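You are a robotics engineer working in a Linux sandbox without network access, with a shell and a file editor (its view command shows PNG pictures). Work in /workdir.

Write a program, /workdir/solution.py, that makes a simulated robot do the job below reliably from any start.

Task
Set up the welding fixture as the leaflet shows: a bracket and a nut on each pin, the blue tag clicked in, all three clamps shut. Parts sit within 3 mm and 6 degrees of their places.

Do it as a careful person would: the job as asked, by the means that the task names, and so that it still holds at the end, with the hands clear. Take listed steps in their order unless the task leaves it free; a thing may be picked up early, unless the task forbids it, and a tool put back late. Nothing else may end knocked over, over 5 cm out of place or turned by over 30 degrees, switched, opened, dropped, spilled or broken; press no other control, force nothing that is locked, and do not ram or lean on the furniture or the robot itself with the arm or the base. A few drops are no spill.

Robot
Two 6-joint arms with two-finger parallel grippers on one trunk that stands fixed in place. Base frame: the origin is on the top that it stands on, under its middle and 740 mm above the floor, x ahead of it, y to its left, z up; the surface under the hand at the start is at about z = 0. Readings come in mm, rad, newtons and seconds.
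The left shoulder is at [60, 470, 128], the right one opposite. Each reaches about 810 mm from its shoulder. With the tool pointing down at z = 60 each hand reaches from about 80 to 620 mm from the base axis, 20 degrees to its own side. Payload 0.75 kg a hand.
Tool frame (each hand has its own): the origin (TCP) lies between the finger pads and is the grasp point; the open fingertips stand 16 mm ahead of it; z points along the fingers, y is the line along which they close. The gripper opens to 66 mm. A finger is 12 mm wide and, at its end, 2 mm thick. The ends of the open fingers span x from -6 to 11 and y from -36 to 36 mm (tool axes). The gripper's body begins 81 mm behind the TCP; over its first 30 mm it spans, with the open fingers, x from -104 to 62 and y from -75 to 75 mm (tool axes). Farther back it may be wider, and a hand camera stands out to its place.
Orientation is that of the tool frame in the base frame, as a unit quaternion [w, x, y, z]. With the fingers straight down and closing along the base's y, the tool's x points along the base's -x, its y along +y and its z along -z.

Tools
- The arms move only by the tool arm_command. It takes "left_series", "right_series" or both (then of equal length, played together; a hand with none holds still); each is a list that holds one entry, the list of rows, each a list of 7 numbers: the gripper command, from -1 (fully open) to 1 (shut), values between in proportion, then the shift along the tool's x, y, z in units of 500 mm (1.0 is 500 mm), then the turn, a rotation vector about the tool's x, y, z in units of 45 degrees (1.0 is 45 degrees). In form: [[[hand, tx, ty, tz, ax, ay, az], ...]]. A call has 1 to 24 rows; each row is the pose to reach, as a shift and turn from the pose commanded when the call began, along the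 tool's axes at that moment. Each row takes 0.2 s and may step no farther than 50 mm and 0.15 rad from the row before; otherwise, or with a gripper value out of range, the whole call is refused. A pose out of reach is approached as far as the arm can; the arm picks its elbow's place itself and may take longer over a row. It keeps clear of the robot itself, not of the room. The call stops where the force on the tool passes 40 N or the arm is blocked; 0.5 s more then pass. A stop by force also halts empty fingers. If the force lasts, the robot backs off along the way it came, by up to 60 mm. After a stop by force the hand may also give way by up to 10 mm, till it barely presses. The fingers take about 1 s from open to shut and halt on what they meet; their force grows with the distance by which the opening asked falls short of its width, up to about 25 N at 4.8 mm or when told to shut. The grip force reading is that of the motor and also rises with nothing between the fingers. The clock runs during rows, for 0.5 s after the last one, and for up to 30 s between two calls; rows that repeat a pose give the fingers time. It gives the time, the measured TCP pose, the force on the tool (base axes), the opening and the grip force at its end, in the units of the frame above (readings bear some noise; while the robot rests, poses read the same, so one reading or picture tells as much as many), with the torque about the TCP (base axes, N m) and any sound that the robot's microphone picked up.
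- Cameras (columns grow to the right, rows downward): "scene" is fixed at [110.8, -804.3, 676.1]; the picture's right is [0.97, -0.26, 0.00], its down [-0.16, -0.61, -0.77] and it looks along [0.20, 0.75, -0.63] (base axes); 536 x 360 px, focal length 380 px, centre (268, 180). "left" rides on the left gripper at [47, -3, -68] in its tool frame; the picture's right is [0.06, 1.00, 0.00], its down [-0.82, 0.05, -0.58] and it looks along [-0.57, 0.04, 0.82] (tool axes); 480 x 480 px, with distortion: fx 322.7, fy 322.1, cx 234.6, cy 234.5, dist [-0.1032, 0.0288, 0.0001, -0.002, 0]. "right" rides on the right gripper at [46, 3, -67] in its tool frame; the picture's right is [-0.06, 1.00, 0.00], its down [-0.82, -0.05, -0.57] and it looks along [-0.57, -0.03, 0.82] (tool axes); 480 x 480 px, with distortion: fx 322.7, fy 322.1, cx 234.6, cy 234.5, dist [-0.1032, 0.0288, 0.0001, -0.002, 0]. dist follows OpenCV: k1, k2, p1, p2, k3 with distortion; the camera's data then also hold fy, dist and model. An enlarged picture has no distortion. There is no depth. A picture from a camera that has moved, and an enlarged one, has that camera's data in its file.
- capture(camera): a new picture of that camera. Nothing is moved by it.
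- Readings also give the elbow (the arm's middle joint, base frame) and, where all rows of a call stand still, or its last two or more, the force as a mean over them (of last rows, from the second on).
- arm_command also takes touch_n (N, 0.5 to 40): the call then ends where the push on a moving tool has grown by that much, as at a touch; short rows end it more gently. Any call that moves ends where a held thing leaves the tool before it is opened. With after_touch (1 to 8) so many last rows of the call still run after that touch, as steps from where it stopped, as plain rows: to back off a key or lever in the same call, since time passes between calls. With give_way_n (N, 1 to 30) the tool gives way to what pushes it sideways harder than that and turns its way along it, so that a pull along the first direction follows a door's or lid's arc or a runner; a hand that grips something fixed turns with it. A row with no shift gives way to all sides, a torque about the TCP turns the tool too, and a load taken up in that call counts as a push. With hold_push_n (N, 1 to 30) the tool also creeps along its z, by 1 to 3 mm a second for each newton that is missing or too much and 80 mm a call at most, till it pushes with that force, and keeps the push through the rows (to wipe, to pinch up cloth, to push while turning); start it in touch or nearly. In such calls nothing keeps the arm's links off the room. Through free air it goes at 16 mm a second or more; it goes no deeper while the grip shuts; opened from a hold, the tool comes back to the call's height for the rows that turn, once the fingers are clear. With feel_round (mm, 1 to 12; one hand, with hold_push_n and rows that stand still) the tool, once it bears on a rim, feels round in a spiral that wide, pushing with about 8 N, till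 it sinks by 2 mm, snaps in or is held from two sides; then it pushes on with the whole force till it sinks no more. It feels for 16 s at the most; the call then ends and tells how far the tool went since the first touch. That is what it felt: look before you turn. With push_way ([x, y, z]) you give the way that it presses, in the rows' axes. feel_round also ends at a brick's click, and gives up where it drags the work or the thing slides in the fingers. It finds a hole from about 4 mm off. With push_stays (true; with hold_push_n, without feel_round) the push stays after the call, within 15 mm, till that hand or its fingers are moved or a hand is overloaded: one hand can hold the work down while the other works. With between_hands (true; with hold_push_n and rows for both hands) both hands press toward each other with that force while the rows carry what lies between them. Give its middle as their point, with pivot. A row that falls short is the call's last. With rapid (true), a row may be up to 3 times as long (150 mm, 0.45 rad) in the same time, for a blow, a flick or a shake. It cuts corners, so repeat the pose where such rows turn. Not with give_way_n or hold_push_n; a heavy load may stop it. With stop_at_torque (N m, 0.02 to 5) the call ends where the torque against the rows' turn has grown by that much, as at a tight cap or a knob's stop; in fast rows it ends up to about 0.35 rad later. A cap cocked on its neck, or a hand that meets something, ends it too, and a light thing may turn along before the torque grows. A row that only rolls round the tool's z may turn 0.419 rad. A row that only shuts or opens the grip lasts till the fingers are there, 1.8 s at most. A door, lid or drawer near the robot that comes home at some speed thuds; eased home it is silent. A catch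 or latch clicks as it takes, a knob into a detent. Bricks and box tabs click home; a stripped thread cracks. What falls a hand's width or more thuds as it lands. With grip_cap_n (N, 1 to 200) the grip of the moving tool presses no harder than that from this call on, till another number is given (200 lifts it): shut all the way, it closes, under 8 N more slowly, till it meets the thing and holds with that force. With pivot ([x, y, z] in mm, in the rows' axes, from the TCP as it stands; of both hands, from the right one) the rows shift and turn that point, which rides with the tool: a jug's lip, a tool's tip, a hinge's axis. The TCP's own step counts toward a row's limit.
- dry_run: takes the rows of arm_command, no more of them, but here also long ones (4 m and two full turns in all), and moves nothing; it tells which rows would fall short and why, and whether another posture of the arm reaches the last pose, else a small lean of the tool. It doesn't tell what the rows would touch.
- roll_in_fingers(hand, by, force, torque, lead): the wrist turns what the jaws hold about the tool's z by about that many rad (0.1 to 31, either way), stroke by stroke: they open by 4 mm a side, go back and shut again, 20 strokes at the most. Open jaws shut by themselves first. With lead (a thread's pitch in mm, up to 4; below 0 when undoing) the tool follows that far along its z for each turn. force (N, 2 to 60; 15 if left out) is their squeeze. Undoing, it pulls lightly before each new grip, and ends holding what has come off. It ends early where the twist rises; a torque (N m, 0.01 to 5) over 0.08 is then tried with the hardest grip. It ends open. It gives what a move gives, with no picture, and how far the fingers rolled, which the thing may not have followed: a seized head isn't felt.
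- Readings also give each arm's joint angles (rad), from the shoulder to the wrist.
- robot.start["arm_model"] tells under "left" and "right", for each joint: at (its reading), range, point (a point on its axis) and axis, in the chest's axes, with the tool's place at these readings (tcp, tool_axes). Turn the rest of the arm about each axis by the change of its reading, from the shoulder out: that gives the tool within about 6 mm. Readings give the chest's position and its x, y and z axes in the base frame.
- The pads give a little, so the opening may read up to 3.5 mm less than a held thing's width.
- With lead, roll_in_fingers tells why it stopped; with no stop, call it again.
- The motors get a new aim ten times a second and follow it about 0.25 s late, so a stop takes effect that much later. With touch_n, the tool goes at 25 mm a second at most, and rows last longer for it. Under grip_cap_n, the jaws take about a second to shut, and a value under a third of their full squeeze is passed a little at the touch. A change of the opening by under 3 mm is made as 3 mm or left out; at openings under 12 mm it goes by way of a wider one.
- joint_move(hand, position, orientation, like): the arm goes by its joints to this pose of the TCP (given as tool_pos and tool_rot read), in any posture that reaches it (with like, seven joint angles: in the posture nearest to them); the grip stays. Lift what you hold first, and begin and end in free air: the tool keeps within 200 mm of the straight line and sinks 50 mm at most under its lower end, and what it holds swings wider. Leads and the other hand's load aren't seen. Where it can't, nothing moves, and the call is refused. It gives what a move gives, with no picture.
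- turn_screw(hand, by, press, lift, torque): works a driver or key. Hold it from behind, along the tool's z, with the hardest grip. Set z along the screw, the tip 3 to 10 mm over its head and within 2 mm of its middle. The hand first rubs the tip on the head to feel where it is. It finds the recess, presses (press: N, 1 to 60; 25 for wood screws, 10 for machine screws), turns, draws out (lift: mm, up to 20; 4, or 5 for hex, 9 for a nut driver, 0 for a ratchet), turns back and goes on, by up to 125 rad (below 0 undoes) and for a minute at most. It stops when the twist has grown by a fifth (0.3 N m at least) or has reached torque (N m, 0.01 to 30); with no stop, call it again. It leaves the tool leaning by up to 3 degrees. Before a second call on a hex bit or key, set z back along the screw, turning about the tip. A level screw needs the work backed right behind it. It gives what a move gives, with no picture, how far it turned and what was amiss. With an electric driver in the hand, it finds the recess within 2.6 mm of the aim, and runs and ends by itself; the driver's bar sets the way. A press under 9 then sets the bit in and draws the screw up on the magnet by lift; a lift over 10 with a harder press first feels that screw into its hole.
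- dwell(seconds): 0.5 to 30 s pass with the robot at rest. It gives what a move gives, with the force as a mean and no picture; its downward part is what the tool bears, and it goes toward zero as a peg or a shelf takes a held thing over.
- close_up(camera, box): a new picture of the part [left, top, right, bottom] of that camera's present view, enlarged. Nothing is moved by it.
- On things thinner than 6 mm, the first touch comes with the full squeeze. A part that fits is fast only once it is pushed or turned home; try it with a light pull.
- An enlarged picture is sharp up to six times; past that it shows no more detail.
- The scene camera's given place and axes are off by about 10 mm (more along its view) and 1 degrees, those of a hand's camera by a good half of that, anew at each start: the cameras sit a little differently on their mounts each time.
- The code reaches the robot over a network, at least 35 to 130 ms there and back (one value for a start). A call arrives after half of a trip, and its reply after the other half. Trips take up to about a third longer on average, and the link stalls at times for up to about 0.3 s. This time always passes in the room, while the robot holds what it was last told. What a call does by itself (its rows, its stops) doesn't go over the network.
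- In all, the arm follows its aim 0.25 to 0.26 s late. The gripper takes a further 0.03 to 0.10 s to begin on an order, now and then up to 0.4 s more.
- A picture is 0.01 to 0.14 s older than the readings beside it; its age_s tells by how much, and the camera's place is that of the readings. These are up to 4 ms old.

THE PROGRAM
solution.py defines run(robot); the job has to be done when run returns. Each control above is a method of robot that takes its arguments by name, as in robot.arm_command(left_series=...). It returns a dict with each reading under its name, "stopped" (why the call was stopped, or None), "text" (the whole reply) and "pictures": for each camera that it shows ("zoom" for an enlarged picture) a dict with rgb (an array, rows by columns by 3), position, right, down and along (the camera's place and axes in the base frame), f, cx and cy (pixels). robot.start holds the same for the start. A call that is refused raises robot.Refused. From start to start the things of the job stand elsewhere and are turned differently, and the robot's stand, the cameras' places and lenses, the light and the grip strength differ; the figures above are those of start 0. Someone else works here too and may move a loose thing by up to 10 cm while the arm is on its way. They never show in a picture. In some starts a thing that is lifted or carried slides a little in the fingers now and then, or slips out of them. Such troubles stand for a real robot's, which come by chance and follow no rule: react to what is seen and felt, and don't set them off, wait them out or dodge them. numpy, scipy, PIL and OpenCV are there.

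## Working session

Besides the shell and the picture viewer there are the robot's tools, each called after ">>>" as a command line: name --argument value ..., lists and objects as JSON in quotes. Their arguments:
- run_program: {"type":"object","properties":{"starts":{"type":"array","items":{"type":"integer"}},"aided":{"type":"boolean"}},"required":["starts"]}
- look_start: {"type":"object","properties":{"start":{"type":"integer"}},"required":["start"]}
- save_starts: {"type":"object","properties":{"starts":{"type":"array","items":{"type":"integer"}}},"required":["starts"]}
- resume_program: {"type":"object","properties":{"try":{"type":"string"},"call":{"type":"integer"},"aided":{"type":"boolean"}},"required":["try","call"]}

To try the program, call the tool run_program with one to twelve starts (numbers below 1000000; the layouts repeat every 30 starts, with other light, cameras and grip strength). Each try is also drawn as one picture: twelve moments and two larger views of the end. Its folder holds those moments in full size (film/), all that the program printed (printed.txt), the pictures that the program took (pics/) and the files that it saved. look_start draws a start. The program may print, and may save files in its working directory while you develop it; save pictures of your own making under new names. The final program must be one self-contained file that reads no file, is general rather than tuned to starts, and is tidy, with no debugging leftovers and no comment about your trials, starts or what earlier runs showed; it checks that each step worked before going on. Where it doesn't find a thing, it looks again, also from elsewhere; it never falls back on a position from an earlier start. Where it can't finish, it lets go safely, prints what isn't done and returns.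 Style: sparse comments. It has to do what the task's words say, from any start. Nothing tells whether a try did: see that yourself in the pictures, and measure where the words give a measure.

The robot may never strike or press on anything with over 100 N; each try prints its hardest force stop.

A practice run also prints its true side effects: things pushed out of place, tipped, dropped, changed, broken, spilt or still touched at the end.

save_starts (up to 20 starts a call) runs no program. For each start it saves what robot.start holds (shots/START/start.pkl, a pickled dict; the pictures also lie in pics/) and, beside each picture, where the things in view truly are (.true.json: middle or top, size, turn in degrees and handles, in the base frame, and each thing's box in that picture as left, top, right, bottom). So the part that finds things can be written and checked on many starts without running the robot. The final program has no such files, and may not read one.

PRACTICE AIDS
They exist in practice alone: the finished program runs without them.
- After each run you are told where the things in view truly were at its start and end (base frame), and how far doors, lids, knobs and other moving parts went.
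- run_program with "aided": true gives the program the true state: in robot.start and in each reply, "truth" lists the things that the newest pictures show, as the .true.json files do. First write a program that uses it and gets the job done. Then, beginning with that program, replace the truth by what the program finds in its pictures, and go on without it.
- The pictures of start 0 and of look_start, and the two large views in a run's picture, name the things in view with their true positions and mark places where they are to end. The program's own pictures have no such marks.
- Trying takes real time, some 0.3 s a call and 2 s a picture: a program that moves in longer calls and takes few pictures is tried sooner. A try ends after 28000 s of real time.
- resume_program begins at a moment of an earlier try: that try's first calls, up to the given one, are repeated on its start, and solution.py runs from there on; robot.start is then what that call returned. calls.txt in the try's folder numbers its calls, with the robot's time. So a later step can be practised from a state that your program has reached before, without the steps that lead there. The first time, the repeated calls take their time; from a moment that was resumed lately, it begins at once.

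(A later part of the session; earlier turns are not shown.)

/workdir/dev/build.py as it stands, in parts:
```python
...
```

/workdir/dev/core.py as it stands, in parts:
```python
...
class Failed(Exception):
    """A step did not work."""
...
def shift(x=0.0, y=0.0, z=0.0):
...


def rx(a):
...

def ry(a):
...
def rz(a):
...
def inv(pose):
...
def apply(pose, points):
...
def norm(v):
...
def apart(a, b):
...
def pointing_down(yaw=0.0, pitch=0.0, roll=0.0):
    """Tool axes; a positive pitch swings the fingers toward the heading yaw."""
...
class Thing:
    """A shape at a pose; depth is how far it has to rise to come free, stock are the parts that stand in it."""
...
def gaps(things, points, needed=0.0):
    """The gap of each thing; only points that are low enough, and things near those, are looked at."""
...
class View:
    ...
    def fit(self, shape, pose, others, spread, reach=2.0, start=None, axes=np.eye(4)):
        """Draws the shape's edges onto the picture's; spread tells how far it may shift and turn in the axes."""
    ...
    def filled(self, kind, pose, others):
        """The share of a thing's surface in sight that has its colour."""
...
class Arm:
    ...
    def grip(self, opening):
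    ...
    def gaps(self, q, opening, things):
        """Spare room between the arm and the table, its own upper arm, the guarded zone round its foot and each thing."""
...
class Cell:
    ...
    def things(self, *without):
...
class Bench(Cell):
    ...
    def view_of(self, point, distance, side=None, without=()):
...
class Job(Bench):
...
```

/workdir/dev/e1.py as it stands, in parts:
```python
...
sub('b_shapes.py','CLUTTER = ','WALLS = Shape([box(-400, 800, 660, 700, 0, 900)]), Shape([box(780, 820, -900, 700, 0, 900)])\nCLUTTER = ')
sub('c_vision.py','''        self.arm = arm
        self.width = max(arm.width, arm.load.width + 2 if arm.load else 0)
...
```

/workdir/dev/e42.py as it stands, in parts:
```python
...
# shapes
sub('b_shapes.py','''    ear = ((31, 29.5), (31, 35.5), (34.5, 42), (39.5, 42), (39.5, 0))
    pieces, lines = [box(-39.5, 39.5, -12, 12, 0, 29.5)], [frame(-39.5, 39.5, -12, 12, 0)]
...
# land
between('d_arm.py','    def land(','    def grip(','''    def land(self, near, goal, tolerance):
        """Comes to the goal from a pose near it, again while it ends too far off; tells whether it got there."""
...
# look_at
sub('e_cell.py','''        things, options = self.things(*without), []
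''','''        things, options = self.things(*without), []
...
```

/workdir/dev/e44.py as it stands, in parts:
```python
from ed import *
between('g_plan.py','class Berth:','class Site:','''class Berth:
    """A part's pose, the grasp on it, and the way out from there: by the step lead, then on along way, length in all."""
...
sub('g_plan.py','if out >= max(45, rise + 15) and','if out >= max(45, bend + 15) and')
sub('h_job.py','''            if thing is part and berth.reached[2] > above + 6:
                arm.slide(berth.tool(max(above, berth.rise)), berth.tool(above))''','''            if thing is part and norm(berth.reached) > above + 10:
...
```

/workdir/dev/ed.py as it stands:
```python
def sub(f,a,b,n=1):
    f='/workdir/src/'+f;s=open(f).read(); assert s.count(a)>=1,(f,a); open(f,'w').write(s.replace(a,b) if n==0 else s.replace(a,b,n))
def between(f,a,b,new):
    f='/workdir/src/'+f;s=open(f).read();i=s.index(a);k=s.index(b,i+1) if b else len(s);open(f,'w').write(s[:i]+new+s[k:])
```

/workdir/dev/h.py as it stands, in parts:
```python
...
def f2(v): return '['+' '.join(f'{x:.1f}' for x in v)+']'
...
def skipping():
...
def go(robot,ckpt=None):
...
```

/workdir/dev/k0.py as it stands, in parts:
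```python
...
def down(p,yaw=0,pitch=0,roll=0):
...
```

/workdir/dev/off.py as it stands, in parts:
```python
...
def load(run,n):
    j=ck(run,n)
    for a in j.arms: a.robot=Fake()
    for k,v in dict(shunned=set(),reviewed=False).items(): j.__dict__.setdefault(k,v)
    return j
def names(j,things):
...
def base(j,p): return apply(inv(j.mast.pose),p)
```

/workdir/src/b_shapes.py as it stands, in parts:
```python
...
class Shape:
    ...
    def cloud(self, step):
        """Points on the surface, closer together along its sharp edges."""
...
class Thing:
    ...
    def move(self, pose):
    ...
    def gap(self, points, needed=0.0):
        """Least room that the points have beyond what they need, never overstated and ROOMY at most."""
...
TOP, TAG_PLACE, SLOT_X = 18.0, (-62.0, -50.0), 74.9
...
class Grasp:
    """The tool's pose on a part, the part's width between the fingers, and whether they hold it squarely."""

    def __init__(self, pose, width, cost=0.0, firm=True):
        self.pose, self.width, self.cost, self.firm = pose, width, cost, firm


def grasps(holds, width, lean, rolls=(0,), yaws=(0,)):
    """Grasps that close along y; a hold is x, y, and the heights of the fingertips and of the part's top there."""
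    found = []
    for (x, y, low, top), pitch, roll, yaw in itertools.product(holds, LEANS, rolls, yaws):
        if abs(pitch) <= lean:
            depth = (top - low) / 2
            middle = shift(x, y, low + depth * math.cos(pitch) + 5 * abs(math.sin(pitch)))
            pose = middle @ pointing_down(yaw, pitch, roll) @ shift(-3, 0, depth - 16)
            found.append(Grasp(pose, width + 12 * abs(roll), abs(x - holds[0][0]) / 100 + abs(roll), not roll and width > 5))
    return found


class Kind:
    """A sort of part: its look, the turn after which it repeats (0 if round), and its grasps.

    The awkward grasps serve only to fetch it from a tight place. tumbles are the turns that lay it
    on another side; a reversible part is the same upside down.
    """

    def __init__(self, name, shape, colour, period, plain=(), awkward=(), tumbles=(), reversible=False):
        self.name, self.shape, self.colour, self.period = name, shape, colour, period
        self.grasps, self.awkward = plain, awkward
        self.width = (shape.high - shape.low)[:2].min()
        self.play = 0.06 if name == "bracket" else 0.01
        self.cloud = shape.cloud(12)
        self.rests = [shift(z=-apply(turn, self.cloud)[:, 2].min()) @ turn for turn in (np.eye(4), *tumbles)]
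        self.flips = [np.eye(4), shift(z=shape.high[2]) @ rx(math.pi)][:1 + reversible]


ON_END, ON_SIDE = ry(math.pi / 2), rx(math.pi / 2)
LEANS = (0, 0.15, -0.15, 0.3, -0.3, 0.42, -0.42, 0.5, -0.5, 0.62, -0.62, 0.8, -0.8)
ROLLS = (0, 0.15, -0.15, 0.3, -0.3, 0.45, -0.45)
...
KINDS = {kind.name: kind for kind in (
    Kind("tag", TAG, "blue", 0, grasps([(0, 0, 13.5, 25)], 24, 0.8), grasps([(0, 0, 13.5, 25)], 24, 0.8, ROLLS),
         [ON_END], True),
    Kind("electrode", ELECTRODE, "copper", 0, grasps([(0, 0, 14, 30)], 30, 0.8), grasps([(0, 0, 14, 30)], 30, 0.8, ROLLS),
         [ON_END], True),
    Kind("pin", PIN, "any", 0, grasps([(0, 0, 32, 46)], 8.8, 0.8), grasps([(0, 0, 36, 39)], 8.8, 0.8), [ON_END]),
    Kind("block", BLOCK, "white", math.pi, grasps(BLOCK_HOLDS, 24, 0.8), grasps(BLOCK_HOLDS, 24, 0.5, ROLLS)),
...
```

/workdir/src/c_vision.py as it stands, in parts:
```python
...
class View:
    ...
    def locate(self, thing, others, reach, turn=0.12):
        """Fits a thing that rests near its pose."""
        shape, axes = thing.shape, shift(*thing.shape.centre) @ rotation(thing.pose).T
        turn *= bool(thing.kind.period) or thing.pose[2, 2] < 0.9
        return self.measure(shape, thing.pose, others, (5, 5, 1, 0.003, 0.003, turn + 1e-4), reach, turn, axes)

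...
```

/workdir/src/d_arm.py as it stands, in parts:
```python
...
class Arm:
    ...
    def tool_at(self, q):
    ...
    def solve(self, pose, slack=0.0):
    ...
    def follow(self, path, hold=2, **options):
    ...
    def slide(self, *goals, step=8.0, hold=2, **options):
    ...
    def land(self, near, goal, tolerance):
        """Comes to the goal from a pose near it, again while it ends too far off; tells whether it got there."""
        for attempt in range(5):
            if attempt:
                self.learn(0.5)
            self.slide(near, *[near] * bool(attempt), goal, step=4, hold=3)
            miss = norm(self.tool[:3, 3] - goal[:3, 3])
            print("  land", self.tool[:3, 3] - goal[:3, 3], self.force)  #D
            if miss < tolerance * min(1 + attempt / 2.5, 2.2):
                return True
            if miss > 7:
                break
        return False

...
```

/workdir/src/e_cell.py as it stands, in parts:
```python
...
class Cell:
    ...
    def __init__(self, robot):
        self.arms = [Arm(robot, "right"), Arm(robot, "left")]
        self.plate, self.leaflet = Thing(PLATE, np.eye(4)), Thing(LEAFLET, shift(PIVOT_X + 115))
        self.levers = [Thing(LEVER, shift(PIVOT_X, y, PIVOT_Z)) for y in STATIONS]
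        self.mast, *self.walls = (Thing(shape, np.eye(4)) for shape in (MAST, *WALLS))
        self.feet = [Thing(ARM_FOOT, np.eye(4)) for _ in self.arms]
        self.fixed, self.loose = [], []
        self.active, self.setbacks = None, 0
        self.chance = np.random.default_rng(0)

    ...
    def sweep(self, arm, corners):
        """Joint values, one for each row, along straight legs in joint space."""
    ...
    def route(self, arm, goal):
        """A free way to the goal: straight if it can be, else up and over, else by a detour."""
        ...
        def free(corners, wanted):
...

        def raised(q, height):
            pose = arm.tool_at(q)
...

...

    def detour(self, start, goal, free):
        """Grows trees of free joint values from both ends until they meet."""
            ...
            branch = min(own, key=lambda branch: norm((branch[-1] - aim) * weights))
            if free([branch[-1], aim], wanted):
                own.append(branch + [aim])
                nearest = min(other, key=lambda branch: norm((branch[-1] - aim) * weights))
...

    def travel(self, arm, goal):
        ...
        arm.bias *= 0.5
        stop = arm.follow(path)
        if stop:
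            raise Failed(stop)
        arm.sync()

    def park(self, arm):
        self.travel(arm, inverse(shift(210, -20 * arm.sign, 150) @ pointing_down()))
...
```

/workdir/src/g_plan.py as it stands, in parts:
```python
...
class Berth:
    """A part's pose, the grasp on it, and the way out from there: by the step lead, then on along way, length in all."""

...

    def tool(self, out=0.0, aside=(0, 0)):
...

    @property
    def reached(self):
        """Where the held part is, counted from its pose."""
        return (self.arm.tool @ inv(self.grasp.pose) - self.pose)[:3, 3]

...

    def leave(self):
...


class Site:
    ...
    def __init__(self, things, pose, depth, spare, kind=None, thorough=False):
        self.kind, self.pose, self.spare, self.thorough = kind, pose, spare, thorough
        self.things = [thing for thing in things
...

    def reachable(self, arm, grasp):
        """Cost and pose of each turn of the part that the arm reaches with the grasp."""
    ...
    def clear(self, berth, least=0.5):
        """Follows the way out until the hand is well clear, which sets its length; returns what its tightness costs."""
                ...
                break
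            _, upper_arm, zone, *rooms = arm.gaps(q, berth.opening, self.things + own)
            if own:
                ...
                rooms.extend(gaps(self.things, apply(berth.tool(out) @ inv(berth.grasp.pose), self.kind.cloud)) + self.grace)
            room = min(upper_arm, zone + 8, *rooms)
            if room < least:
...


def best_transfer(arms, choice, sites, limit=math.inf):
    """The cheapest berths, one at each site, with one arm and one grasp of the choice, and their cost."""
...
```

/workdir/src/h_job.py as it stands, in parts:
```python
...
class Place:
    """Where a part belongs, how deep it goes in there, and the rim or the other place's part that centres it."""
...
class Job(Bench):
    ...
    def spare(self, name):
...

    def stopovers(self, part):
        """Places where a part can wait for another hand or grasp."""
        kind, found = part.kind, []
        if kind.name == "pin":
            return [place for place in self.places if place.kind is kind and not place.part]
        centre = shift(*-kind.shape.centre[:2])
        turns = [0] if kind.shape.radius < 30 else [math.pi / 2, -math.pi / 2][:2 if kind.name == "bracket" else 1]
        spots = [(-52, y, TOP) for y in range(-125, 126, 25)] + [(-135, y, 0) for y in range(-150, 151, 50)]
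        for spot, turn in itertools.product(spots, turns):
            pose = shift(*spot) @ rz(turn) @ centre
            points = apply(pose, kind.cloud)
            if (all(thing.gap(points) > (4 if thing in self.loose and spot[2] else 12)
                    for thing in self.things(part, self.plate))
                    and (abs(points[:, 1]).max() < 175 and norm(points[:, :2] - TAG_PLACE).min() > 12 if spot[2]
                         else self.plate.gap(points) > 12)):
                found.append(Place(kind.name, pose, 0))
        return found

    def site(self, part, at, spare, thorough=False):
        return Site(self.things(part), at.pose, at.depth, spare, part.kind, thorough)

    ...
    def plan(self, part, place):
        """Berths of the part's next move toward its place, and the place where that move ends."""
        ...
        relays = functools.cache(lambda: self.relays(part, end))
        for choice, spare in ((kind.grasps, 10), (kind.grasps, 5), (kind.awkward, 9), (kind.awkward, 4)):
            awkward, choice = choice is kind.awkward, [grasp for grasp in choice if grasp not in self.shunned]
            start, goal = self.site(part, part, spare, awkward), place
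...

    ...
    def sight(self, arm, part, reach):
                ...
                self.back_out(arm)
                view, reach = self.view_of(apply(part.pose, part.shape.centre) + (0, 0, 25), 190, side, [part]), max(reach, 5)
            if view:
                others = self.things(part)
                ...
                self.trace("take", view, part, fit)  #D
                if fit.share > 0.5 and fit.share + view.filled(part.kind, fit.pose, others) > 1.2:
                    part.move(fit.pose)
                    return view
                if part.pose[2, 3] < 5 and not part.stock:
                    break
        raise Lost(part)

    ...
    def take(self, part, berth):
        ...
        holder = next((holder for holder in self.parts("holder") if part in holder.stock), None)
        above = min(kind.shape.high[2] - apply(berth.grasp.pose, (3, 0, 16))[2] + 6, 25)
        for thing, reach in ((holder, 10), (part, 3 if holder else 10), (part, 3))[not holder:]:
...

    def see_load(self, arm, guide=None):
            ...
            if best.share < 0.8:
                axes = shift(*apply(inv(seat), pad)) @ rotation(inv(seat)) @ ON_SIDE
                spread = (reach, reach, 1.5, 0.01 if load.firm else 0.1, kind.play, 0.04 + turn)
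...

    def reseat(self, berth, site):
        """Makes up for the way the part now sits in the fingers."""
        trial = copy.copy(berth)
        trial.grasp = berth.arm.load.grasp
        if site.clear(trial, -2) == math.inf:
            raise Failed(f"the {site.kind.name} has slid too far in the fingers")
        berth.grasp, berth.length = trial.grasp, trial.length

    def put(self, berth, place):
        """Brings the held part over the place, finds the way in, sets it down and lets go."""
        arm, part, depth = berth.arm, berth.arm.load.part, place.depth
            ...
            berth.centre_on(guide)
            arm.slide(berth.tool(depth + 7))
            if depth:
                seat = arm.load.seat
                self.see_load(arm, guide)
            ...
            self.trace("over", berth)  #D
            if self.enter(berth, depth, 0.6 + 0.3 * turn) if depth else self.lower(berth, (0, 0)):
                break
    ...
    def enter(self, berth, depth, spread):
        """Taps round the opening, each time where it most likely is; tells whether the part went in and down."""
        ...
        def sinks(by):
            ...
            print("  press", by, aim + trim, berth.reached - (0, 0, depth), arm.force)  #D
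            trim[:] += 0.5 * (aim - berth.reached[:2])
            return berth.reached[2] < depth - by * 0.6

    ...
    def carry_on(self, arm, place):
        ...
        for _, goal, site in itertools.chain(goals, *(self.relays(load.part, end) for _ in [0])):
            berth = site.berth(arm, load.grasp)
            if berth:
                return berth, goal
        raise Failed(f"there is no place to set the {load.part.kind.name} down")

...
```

```bash
cd /workdir/dev; cat > e45.py <<'EOF'
from ed import *
# sight
sub('h_job.py','''                view, reach = self.view_of(apply(part.pose, part.shape.centre) + (0, 0, 25), 190, side, [part]), max(reach, 5)
''','''                top = np.r_[apply(part.pose, part.shape.centre)[:2], part.corners[:, 2].max()]
                view, reach = self.view_of(top, 200, side, [part]), max(reach, 5)
''')
sub('h_job.py','''                if fit.share > 0.5 and fit.share + view.filled(part.kind, fit.pose, others) > 1.2:
                    part.move(fit.pose)
                    return view
                if part.pose[2, 3] < 5 and not part.stock:
                    break
''','''                if fit.count > 20 and fit.share > 0.5 and fit.share + view.filled(part.kind, fit.pose, others) > 1.2:
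                    part.move(fit.pose)
                    return view
                if fit.count > 40 and part.pose[2, 3] < 5 and not part.stock:
                    break
''')
# route
between('e_cell.py','        def raised(q, height):','    def detour(','''        def raised(q, height, inward):
            pose = arm.tool_at(q)
            pose[2, 3] = max(pose[2, 3], height)
            toward = arm.root[:2, 3] - pose[:2, 3]
            found = (arm.solve(shift(*toward / norm(toward) * back) @ pose) for back in range(inward, inward + 200, 20))
            return next((q for q in found if q is not None), q)

        ways = [(height, 0) for height in (0, 110, 140, 180, 220, 260)] + list(itertools.product((130, 200), (50, 100, 160)))
        for way in ways[3 * self.blocked:]:
            corners = [start, raised(start, *way), raised(goal, *way), goal]
            if free(corners, 18):
                return self.sweep(arm, corners)
        return self.sweep(arm, self.detour(start, goal, free))

''')
sub('e_cell.py','''            if free([branch[-1], aim], wanted):
''','''            if arm.tool_at(aim)[2, 3] < 360 and arm.tool_at(aim)[2, 2] < -0.4 and free([branch[-1], aim], wanted):
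''')
sub('e_cell.py','''        stop = arm.follow(path)
        if stop:
            raise Failed(stop)
''','''        stop = arm.follow(path)
        self.blocked = self.blocked + 1 if stop else 0
        if stop:
            arm.follow(path[norm(path - arm.q).argmin()::-1][:5])
            raise Failed(stop)
''')
sub('e_cell.py','self.active, self.setbacks = None, 0','self.active, self.setbacks, self.blocked = None, 0, 0')
# land
sub('d_arm.py','''            miss = norm(self.tool[:3, 3] - goal[:3, 3])
            print("  land", self.tool[:3, 3] - goal[:3, 3], self.force)  #D
            if miss < tolerance * min(1 + attempt / 2.5, 2.2):
                return True
            if miss > 7:
                break
''','''            miss, back = (self.tool - goal)[:3, 3], (near - goal)[:3, 3]
            print("  land", miss, self.force)  #D
            if norm(miss) < tolerance * min(1 + attempt / 2.5, 2.2):
                return True
            if miss @ back / norm(back) > 6:
                break
''')
# short
sub('b_shapes.py','''    """The tool's pose on a part, the part's width between the fingers, and whether they hold it squarely."""

    def __init__(self, pose, width, cost=0.0, firm=True):
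        self.pose, self.width, self.cost, self.firm = pose, width, cost, firm
''','''    """The tool's pose on a part, the part's width between the fingers, and whether they hold it squarely.

    With a drop, the part sits that much higher than the pose has it, and falls the last of its way.
    """

    def __init__(self, pose, width, cost=0.0, firm=True, drop=0.0):
        self.pose, self.width, self.cost, self.firm, self.drop = pose, width, cost, firm, drop
''')
sub('h_job.py','''    @property
    def grasp(self):
        return Grasp(inv(self.seat), self.width, 0.0, self.firm)
''','''    def grasps(self, depth):
        return [Grasp(shift(z=drop) @ inv(self.seat), self.width, 0.0, self.firm, drop)
                for drop in (0, 2, 4, 7, 10, 14) if drop <= max(2, depth / 2)]
''')
between('h_job.py','    def reseat(','    def put(','''    def reseat(self, berth, site):
        """Makes up for the way the part now sits in the fingers."""
        trial = copy.copy(berth)
        for trial.grasp in berth.arm.load.grasps(site.depth):
            if site.clear(trial, -2) < math.inf:
                berth.grasp, berth.length = trial.grasp, trial.length
                return
        raise Failed(f"the {site.kind.name} has slid too far in the fingers")

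''')
sub('g_plan.py','self.kind, self.pose, self.spare, self.thorough = kind, pose, spare, thorough','self.kind, self.pose, self.depth, self.spare, self.thorough = kind, pose, depth, spare, thorough')
sub('h_job.py','''            berth = site.berth(arm, load.grasp)
            if berth:
                return berth, goal
''','''            for grasp in load.grasps(goal.depth):
                berth = site.berth(arm, grasp)
                if berth:
                    return berth, goal
''')
sub('h_job.py','''            arm.slide(berth.tool(depth + 7))
            if depth:
''','''            over = depth - berth.grasp.drop + 7
            arm.land(berth.tool(over + 5), berth.tool(over), 2.8)
            if depth:
''')
sub('h_job.py','self.enter(berth, depth, 0.6 + 0.3 * turn)','self.enter(berth, depth - berth.grasp.drop, 0.6 + 0.3 * turn)')
sub('h_job.py','''            trim[:] += 0.5 * (aim - berth.reached[:2])
''','''            miss = aim - berth.reached[:2]
            trim[:] += miss * np.interp(norm(miss), (0.7, 1.8), (0.5, 0.9))
''')
EOF
python3 e45.py; python3 build.py; sed -i 's/dict(shunned=set(),reviewed=False/dict(blocked=0,shunned=set(),reviewed=False/' h.py off.py; grep -h " take " ../runs/04[12]*/trace.txt | awk '{c=$(NF-3); s=$(NF-2); if (s>0.5 && c<45) print $4,c,s}' | sort | uniq | head -20; python3 - <<'EOF'
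from off import *
j=load('042_start19',318)
a=j.arms[0]
empty=[p for p in j.places if not p.part]
part=min(j.spare('block'),key=lambda p:base(j,p.pose[:3,3])[0])
pick,put,goal=j.plan(part,empty[2])
a.opening=pick.opening
t=time.time();P=j.route(a,a.solve(pick.tool(pick.length)));print(time.time()-t,len(P),[f2(base(j,a.tool_at(q)[:3,3])) for q in P[::3]])
j=load('042_start20',519)
part,place=j.errand;print(part.pose.round(2), place.pose[:3,3])
kind=part.kind
for nm,ch in (('plain',kind.grasps),('awk',kind.awkward)):
    s=j.site(part,part,9,nm=='awk');c,b=best_transfer(j.arms,ch,[s]);print(nm,c,b and f2(b[0].tool()[:3,2]*10))
    e=j.site(part,place,6)
    print([(a.side[0],round(math.asin(g.pose[0,2]),2),len(s.reachable(a,g)),bool(s.berth(a,g)),len(e.reachable(a,g)),bool(e.berth(a,g))) for a in j.arms for g in ch if abs(g.pose[0,2])>.55])
EOF
```

```text
holder 21 1.00
holder 31 1.00
holder 34 1.00
holder 35 1.00
holder 37 1.00
holder 40 1.00
tag 13 1.00
tag 21 1.00
0.08240222930908203 27 ['[245.7 -58.1 119.9]', '[208.0 -141.8 133.6]', '[163.7 -191.8 128.3]', '[115.8 -200.8 125.5]', '[75.4 -216.2 124.5]', '[42.7 -235.3 125.3]', '[16.9 -255.8 128.0]', '[-10.2 -219.9 123.6]', '[-30.7 -134.7 91.1]']
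[[  -0.      0.98   -0.19 -164.68]
 [  -0.     -0.19   -0.98 -194.07]
 [  -1.     -0.      0.      5.95]
 [   0.      0.      0.      1.  ]] [-0.92 -0.5   8.  ]
plain inf None
[('r', 0.62, 0, False, 16, True), ('r', -0.62, 0, False, 16, True), ('r', 0.8, 1, False, 13, True), ('r', -0.8, 0, False, 13, True), ('l', 0.62, 0, False, 16, True), ('l', -0.62, 0, False, 15, True), ('l', 0.8, 0, False, 13, True), ('l', -0.8, 0, False, 13, True)]
awk inf None
[('r', 0.62, 0, False, 16, True), ('r', -0.62, 0, False, 15, True), ('r', 0.8, 2, False, 13, True), ('r', -0.8, 2, False, 13, True), ('l', 0.62, 0, False, 16, True), ('l', -0.62, 0, False, 14, True), ('l', 0.8, 0, False, 13, True), ('l', -0.8, 0, False, 13, True)]
```

```bash
cd /workdir/dev; python3 - <<'EOF'
from off import *
j=load('042_start20',519)
part,place=j.errand
kind=part.kind
s=j.site(part,part,9,True);nm=names(j,s.things)+['own']
a=j.arms[0]
print(base(j,part.pose[:3,3]),[f2(base(j,t.pose[:3,3])) for t in j.loose if apart(t.pose,part.pose)<200])
for ch in (kind.grasps,kind.awkward):
  for g in ch:
    for c,pose in s.reachable(a,g):
        T=pose@g.pose;q=a.solve(T);gp=a.gaps(q,g.width+9,s.things+[Thing(kind.shape,pose)]);o=np.argsort(gp)[:3]
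        print(round(math.asin(g.pose[0,2]),2),[(nm[i],round(gp[i],1)) for i in o],f2(T[:3,2]*10),f2(T[:3,1]*10),f2(T[:3,0]*10),f2(T[:3,3]),f2(q))
EOF
```

```text
[ 131.75 -192.73    5.95] ['[310.8 -230.4 -0.9]', '[296.3 -99.4 8.5]', '[234.8 -49.2 10.0]', '[251.4 -250.2 3.2]', '[250.3 -214.2 19.1]', '[310.3 -212.3 19.1]', '[131.7 -192.7 5.9]']
0.8 [('zone', np.float64(-45.5)), ('foot', np.float64(-18.8)), ('table', np.float64(-3.7))] [0.7 7.0 -7.1] [9.8 -1.9 -0.9] [1.9 6.9 6.9] [-173.4 -242.2 10.3] [1.1 -0.2 3.0 2.5 0.5 0.4]
0.8 [('zone', np.float64(-49.5)), ('foot', np.float64(-18.7)), ('table', np.float64(-2.8))] [1.3 6.8 -7.2] [9.8 -1.9 -0.0] [1.3 7.0 7.0] [-173.8 -242.1 10.3] [1.2 -0.2 3.0 2.8 0.4 0.2]
-0.8 [('zone', np.float64(-41.4)), ('foot', np.float64(-15.1)), ('table', np.float64(-3.5))] [0.7 7.0 -7.1] [-9.8 1.9 0.9] [-1.9 -6.9 -6.9] [-172.3 -238.0 14.5] [1.1 -0.2 3.0 2.5 0.4 -2.7]
0.8 [('zone', np.float64(-49.0)), ('foot', np.float64(-18.1)), ('table', np.float64(0.2))] [0.7 7.0 -7.1] [9.8 -1.9 -0.9] [1.9 6.9 6.9] [-173.8 -246.2 14.2] [1.1 -0.2 3.0 2.4 0.4 0.5]
0.8 [('zone', np.float64(-52.5)), ('foot', np.float64(-19.2)), ('table', np.float64(1.2))] [1.3 6.8 -7.2] [9.8 -1.9 -0.0] [1.3 7.0 7.0] [-174.6 -246.0 14.3] [1.2 -0.3 3.0 2.8 0.4 0.2]
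-0.8 [('zone', np.float64(-44.9)), ('foot', np.float64(-12.7)), ('table', np.float64(0.5))] [0.7 7.0 -7.1] [-9.8 1.9 0.9] [-1.9 -6.9 -6.9] [-172.7 -242.0 18.4] [1.1 -0.3 3.0 2.4 0.4 -2.6]
-0.8 [('zone', np.float64(-48.3)), ('foot', np.float64(-15.1)), ('table', np.float64(1.4))] [1.3 6.8 -7.2] [-9.8 1.9 0.0] [-1.3 -7.0 -7.0] [-173.8 -241.8 18.4] [1.2 -0.3 3.0 2.8 0.4 -2.9]
```

```bash
cd /workdir/dev; cat > e46.py <<'EOF'
from ed import *
sub('b_shapes.py','def grasps(holds, width, lean, rolls=(0,), yaws=(0,)):','def grasps(holds, width, lean, rolls=(0,), yaws=(0,), cost=0.0):')
sub('b_shapes.py','''            found.append(Grasp(pose, width + 12 * abs(roll), abs(x - holds[0][0]) / 100 + abs(roll), not roll and width > 5))
    return found
''','''            found.append(Grasp(pose, width + 12 * abs(roll), cost + abs(x - holds[0][0]) / 100 + abs(roll),
                               not roll and width > 5))
    return found


def cross_grasps(z, width, depth):
    """Grasps on a round part that lies on its side, with the fingertips depth beyond its axis."""
    return [Grasp(shift(z=z) @ pointing_down(0, side * math.pi / 2 + pitch) @ shift(-3, 0, depth - 16 - 5 * abs(pitch)), width)
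            for side in (-1, 1) for pitch in LEANS[:9]]
''')
between('b_shapes.py','class Kind:','ON_END, ON_SIDE','''class Kind:
    """A sort of part: its look, the turn after which it repeats (0 if round), and its grasps.

    The awkward grasps serve only to fetch it from a tight place, the ones across to turn it round
    where it has fallen over. A reversible part is the same upside down.
    """

    def __init__(self, name, shape, colour, period, plain=(), awkward=(), across=(), reversible=False):
        self.name, self.shape, self.colour, self.period = name, shape, colour, period
        self.grasps, self.awkward, self.across = plain, awkward, across
        self.width = (shape.high - shape.low)[:2].min()
        self.play = 0.06 if name == "bracket" else 0.01
        self.cloud = shape.cloud(12)
        self.rests = [np.eye(4), shift(z=shape.high[0]) @ ry(math.pi / 2)][:1 + bool(across)]
        self.flips = [np.eye(4), shift(z=shape.high[2]) @ rx(math.pi)][:1 + reversible]


''')
sub('b_shapes.py','''ON_END, ON_SIDE = ry(math.pi / 2), rx(math.pi / 2)
''','')
sub('h_job.py','@ ON_SIDE','@ rx(math.pi / 2)')
sub('b_shapes.py','''grasps([(0, 0, 13.5, 25)], 24, 0.8, ROLLS),
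         [ON_END], True),''','''grasps([(0, 0, 13.5, 25)], 24, 0.8, ROLLS),
         cross_grasps(12.5, 24, 8), True),''')
sub('b_shapes.py','''grasps([(0, 0, 14, 30)], 30, 0.8, ROLLS),
         [ON_END], True),''','''grasps([(0, 0, 14, 30)], 30, 0.8, ROLLS),
         cross_grasps(15, 30, 8), True),''')
sub('b_shapes.py','''grasps([(0, 0, 32, 46)], 8.8, 0.8), grasps([(0, 0, 36, 39)], 8.8, 0.8), [ON_END]),''',
'''grasps([(0, 0, 32, 46)], 8.8, 0.8) + grasps([(0, 0, 36, 38)], 8.8, 0.8, cost=0.5),
         (), cross_grasps(18, 12, 4.5)),''')
sub('b_shapes.py','''    @property
    def corners(self):''','''    @property
    def lying(self):
        return self.pose[2, 2] < 0.9

    @property
    def corners(self):''')
sub('c_vision.py','bool(thing.kind.period) or thing.pose[2, 2] < 0.9','bool(thing.kind.period) or thing.lying')
between('h_job.py','    def stopovers(','    def site(','''    def stopovers(self, part):
        """Places where a part can wait for another hand or grasp; one that has fallen over may be laid down again."""
        kind, name = part.kind, part.kind.name
        turns = [0] if kind.shape.radius < 30 else [math.pi / 2, -math.pi / 2][:1 + (name == "bracket")]
        rests = [rz(turn) for turn in turns if name != "pin"]
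        rests += [rz(turn * math.pi / 3) @ kind.rests[-1] for turn in range(6 // len(kind.flips)) if part.lying]
        spots = [(-52, y, TOP) for y in range(-125, 126, 25)] + [(-135, y, 0) for y in range(-150, 151, 50)]
        found = [place for place in self.places if name == "pin" and place.kind is kind and not place.part]
        for spot, rest in itertools.product(spots, rests):
            pose = shift(*spot) @ shift(*-apply(rest, kind.shape.centre)[:2]) @ rest
            points = apply(pose, kind.cloud)
            if (all(thing.gap(points) > (4 if thing in self.loose and spot[2] else 12)
                    for thing in self.things(part, self.plate))
                    and (abs(points[:, 1]).max() < 175 and norm(points[:, :2] - TAG_PLACE).min() > 12 if spot[2]
                         else self.plate.gap(points) > 12)):
                found.append(Place(name, pose, 0))
        return found

''')
sub('h_job.py','''        for choice, spare in ((kind.grasps, 10), (kind.grasps, 5), (kind.awkward, 9), (kind.awkward, 4)):
            awkward, choice = choice is kind.awkward, [grasp''','''        other = kind.across if part.lying else kind.awkward
        for choice, spare in ((kind.grasps, 10), (kind.grasps, 5), (other, 9), (other, 4)):
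            awkward, choice = choice is other, [grasp''')
sub('h_job.py','above = min(kind.shape.high[2] - apply(berth.grasp.pose, (3, 0, 16))[2] + 6, 25)','above = min(part.corners[:, 2].max() - apply(berth.tool(), (3, 0, 16))[2] + 6, 25)')
EOF
python3 e46.py; python3 build.py; python3 - <<'EOF'
from off import *
j=load('042_start20',519)
part,place=j.errand
t=time.time();pick,put,goal=j.plan(part,place);print(time.time()-t,pick.arm.side,f2(pick.tool()[:3,2]*10),goal is place,goal.pose.round(2),f2(put.tool()[:3,2]*10))
part.pose=goal.pose
t=time.time();pick,put,goal=j.plan(part,place);print(time.time()-t,pick.arm.side,f2(pick.tool()[:3,2]*10),goal is place,goal.pose[:3,3],f2(put.tool()[:3,2]*10),pick.cost,put.cost)
# random lying parts
rng=np.random.default_rng(1)
for name in ('pin','electrode','tag'):
  for i in range(6):
    j=load('042_start20',519);part,place=j.errand
    if name!='pin':
        j.loose.remove(part);place=j.places[0 if name=='tag' else 3];part=place.part;place.part=None;part.depth=0
    while True:
        p=j.mast.pose@shift(rng.uniform(50,520),rng.uniform(-450,-100))@rz(rng.uniform(0,6.3))@part.kind.rests[1];p[2,3]=part.kind.rests[1][2,3]
        if gaps(j.things(part),apply(p,part.kind.cloud)).min()>10 and j.feet[0].gap(apply(p,part.kind.cloud))>19: break
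    part.pose=p;out=[];t=time.time()
    try:
        for k in range(3):
            pick,put,goal=j.plan(part,place);out.append((pick.arm.side[0],round(math.degrees(math.acos(-pick.tool()[2,2]))),round(math.degrees(math.acos(-put.tool()[2,2]))),round(goal.pose[2,2]),goal is place))
            if goal.depth: break
            part.pose=goal.pose
    except Failed as e: out.append(e)
    print(name,f2(base(j,p[:3,3])),out,round(time.time()-t,1))
EOF
```

```text
20.46098256111145 right [-0.0 -0.0 -10.0] False [[  -0.    -0.    -1.  -108.5]
 [   0.    -1.     0.  -150. ]
 [  -1.     0.     0.     6. ]
 [   0.     0.     0.     1. ]] [0.0 0.0 -10.0]
18.9824960231781 right [7.0 -0.0 -7.2] True [-0.92 -0.5   8.  ] [6.2 -3.6 -7.0] 1.2229192938150644 1.6398973447118004
pin [495.9 -340.9 6.0] [('r', 44, 46, 1, True)] 19.7
pin [439.0 -306.8 6.0] [('r', 0, 0, 0, False), ('r', 44, 46, 1, True)] 41.6
pin [63.0 -186.3 6.0] [('r', 44, 46, 1, True)] 19.1
pin [263.1 -403.1 6.0] [('r', 114, 24, 1, True)] 20.7
pin [181.8 -280.2 6.0] [('r', 0, 0, 0, False), ('r', 44, 46, 1, True)] 40.4
pin [502.0 -196.3 6.0] [('r', 44, 46, 1, True)] 19.6
electrode [180.1 -393.8 15.0] [('r', 44, 46, 1, True)] 8.3
electrode [292.6 -409.4 15.0] [('r', 0, 0, 0, False), ('r', 44, 46, 1, True)] 18.9
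electrode [415.0 -235.4 15.0] [('r', 0, 0, 0, False), ('r', 44, 46, 1, True)] 17.6
electrode [68.6 -265.0 15.0] [('r', 44, 46, 1, True)] 8.3
electrode [79.3 -225.5 15.0] [('r', 44, 46, 1, True)] 8.5
electrode [119.5 -163.1 15.0] [('l', 44, 46, 1, True)] 8.4
tag [419.9 -382.9 12.0] [('r', 44, 46, 1, True)] 6.4
tag [151.2 -226.2 12.0] [('r', 44, 46, 1, True)] 6.5
tag [61.5 -214.3 12.0] [('r', 44, 46, 1, True)] 6.3
tag [165.4 -181.0 12.0] [('l', 44, 46, 1, True)] 6.5
tag [440.7 -428.0 12.0] [('r', 44, 46, 1, True)] 6.1
tag [127.3 -318.7 12.0] [('r', 44, 46, 1, True)] 6.2
```

```bash
cd /workdir/dev; python3 - <<'EOF'
from ed import *
sub('g_plan.py','''            _, upper_arm, zone, *rooms = arm.gaps(''','''            table, upper_arm, zone, *rooms = arm.gaps(''')
sub('g_plan.py','room = min(upper_arm, zone + 8, *rooms)','room = min(3 * table, upper_arm, zone + 8, *rooms)')
EOF
cat >> h.py <<'EOF'
def dropping(counts,seed,tilt=('tag','electrode')):
    """dev only: lets go of parts during the first lift"""
    rng=np.random.default_rng(seed);leave=Berth.leave;done=set()
    def f(b):
        a=b.arm
        if a.load and counts.get(a.load.part.kind.name,0)>0 and id(a.load.part) not in done:
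            name=a.load.part.kind.name;counts[name]-=1;done.add(id(a.load.part))
            h=min(rng.uniform(22,48),b.length);T=b.tool(h);a.slide(b.tool(min(h,b.bend)),T)
            if name in tilt:
                for s in (1,-1):
                    U=T@ry(s*0.7)
                    if U[2,2]<-0.45 and a.solve(U) is not None: a.slide(U);T=U;break
            v=np.r_[rng.normal(size=2)*1.5,3]
            w=a.width;a.opening=min(w+9,66);a.slide(shift(*v*3)@T,step=3,hold=3)
            a.grip(0);core.print('trouble: DROPPED',name,round(h))
            a.slide(b.tool(b.length))
            raise Failed('the held thing left the tool')
        leave(b)
    Berth.leave=f
EOF
python3 build.py; cat > ../solution.py <<'EOF'
import sys,os; os.environ['OMP_NUM_THREADS']='1'; os.environ['OPENBLAS_NUM_THREADS']='1'; sys.path.insert(0,'/workdir/dev')
from h import *
def run(robot):
    cv2.setNumThreads(1); skipping(); seed=int(os.getcwd().split('start')[-1])
    dropping(dict(tag=1,electrode=1,pin=3,block=1,bracket=1,nut=3),seed)
    Job.shut=lambda j,l: setattr(l,'pose',shift(*l.pose[:3,3])@ry(-math.pi/2)); Job.review=lambda j: setattr(j,'reviewed',True)
    go(robot)
EOF
```

```text
(no output)
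```

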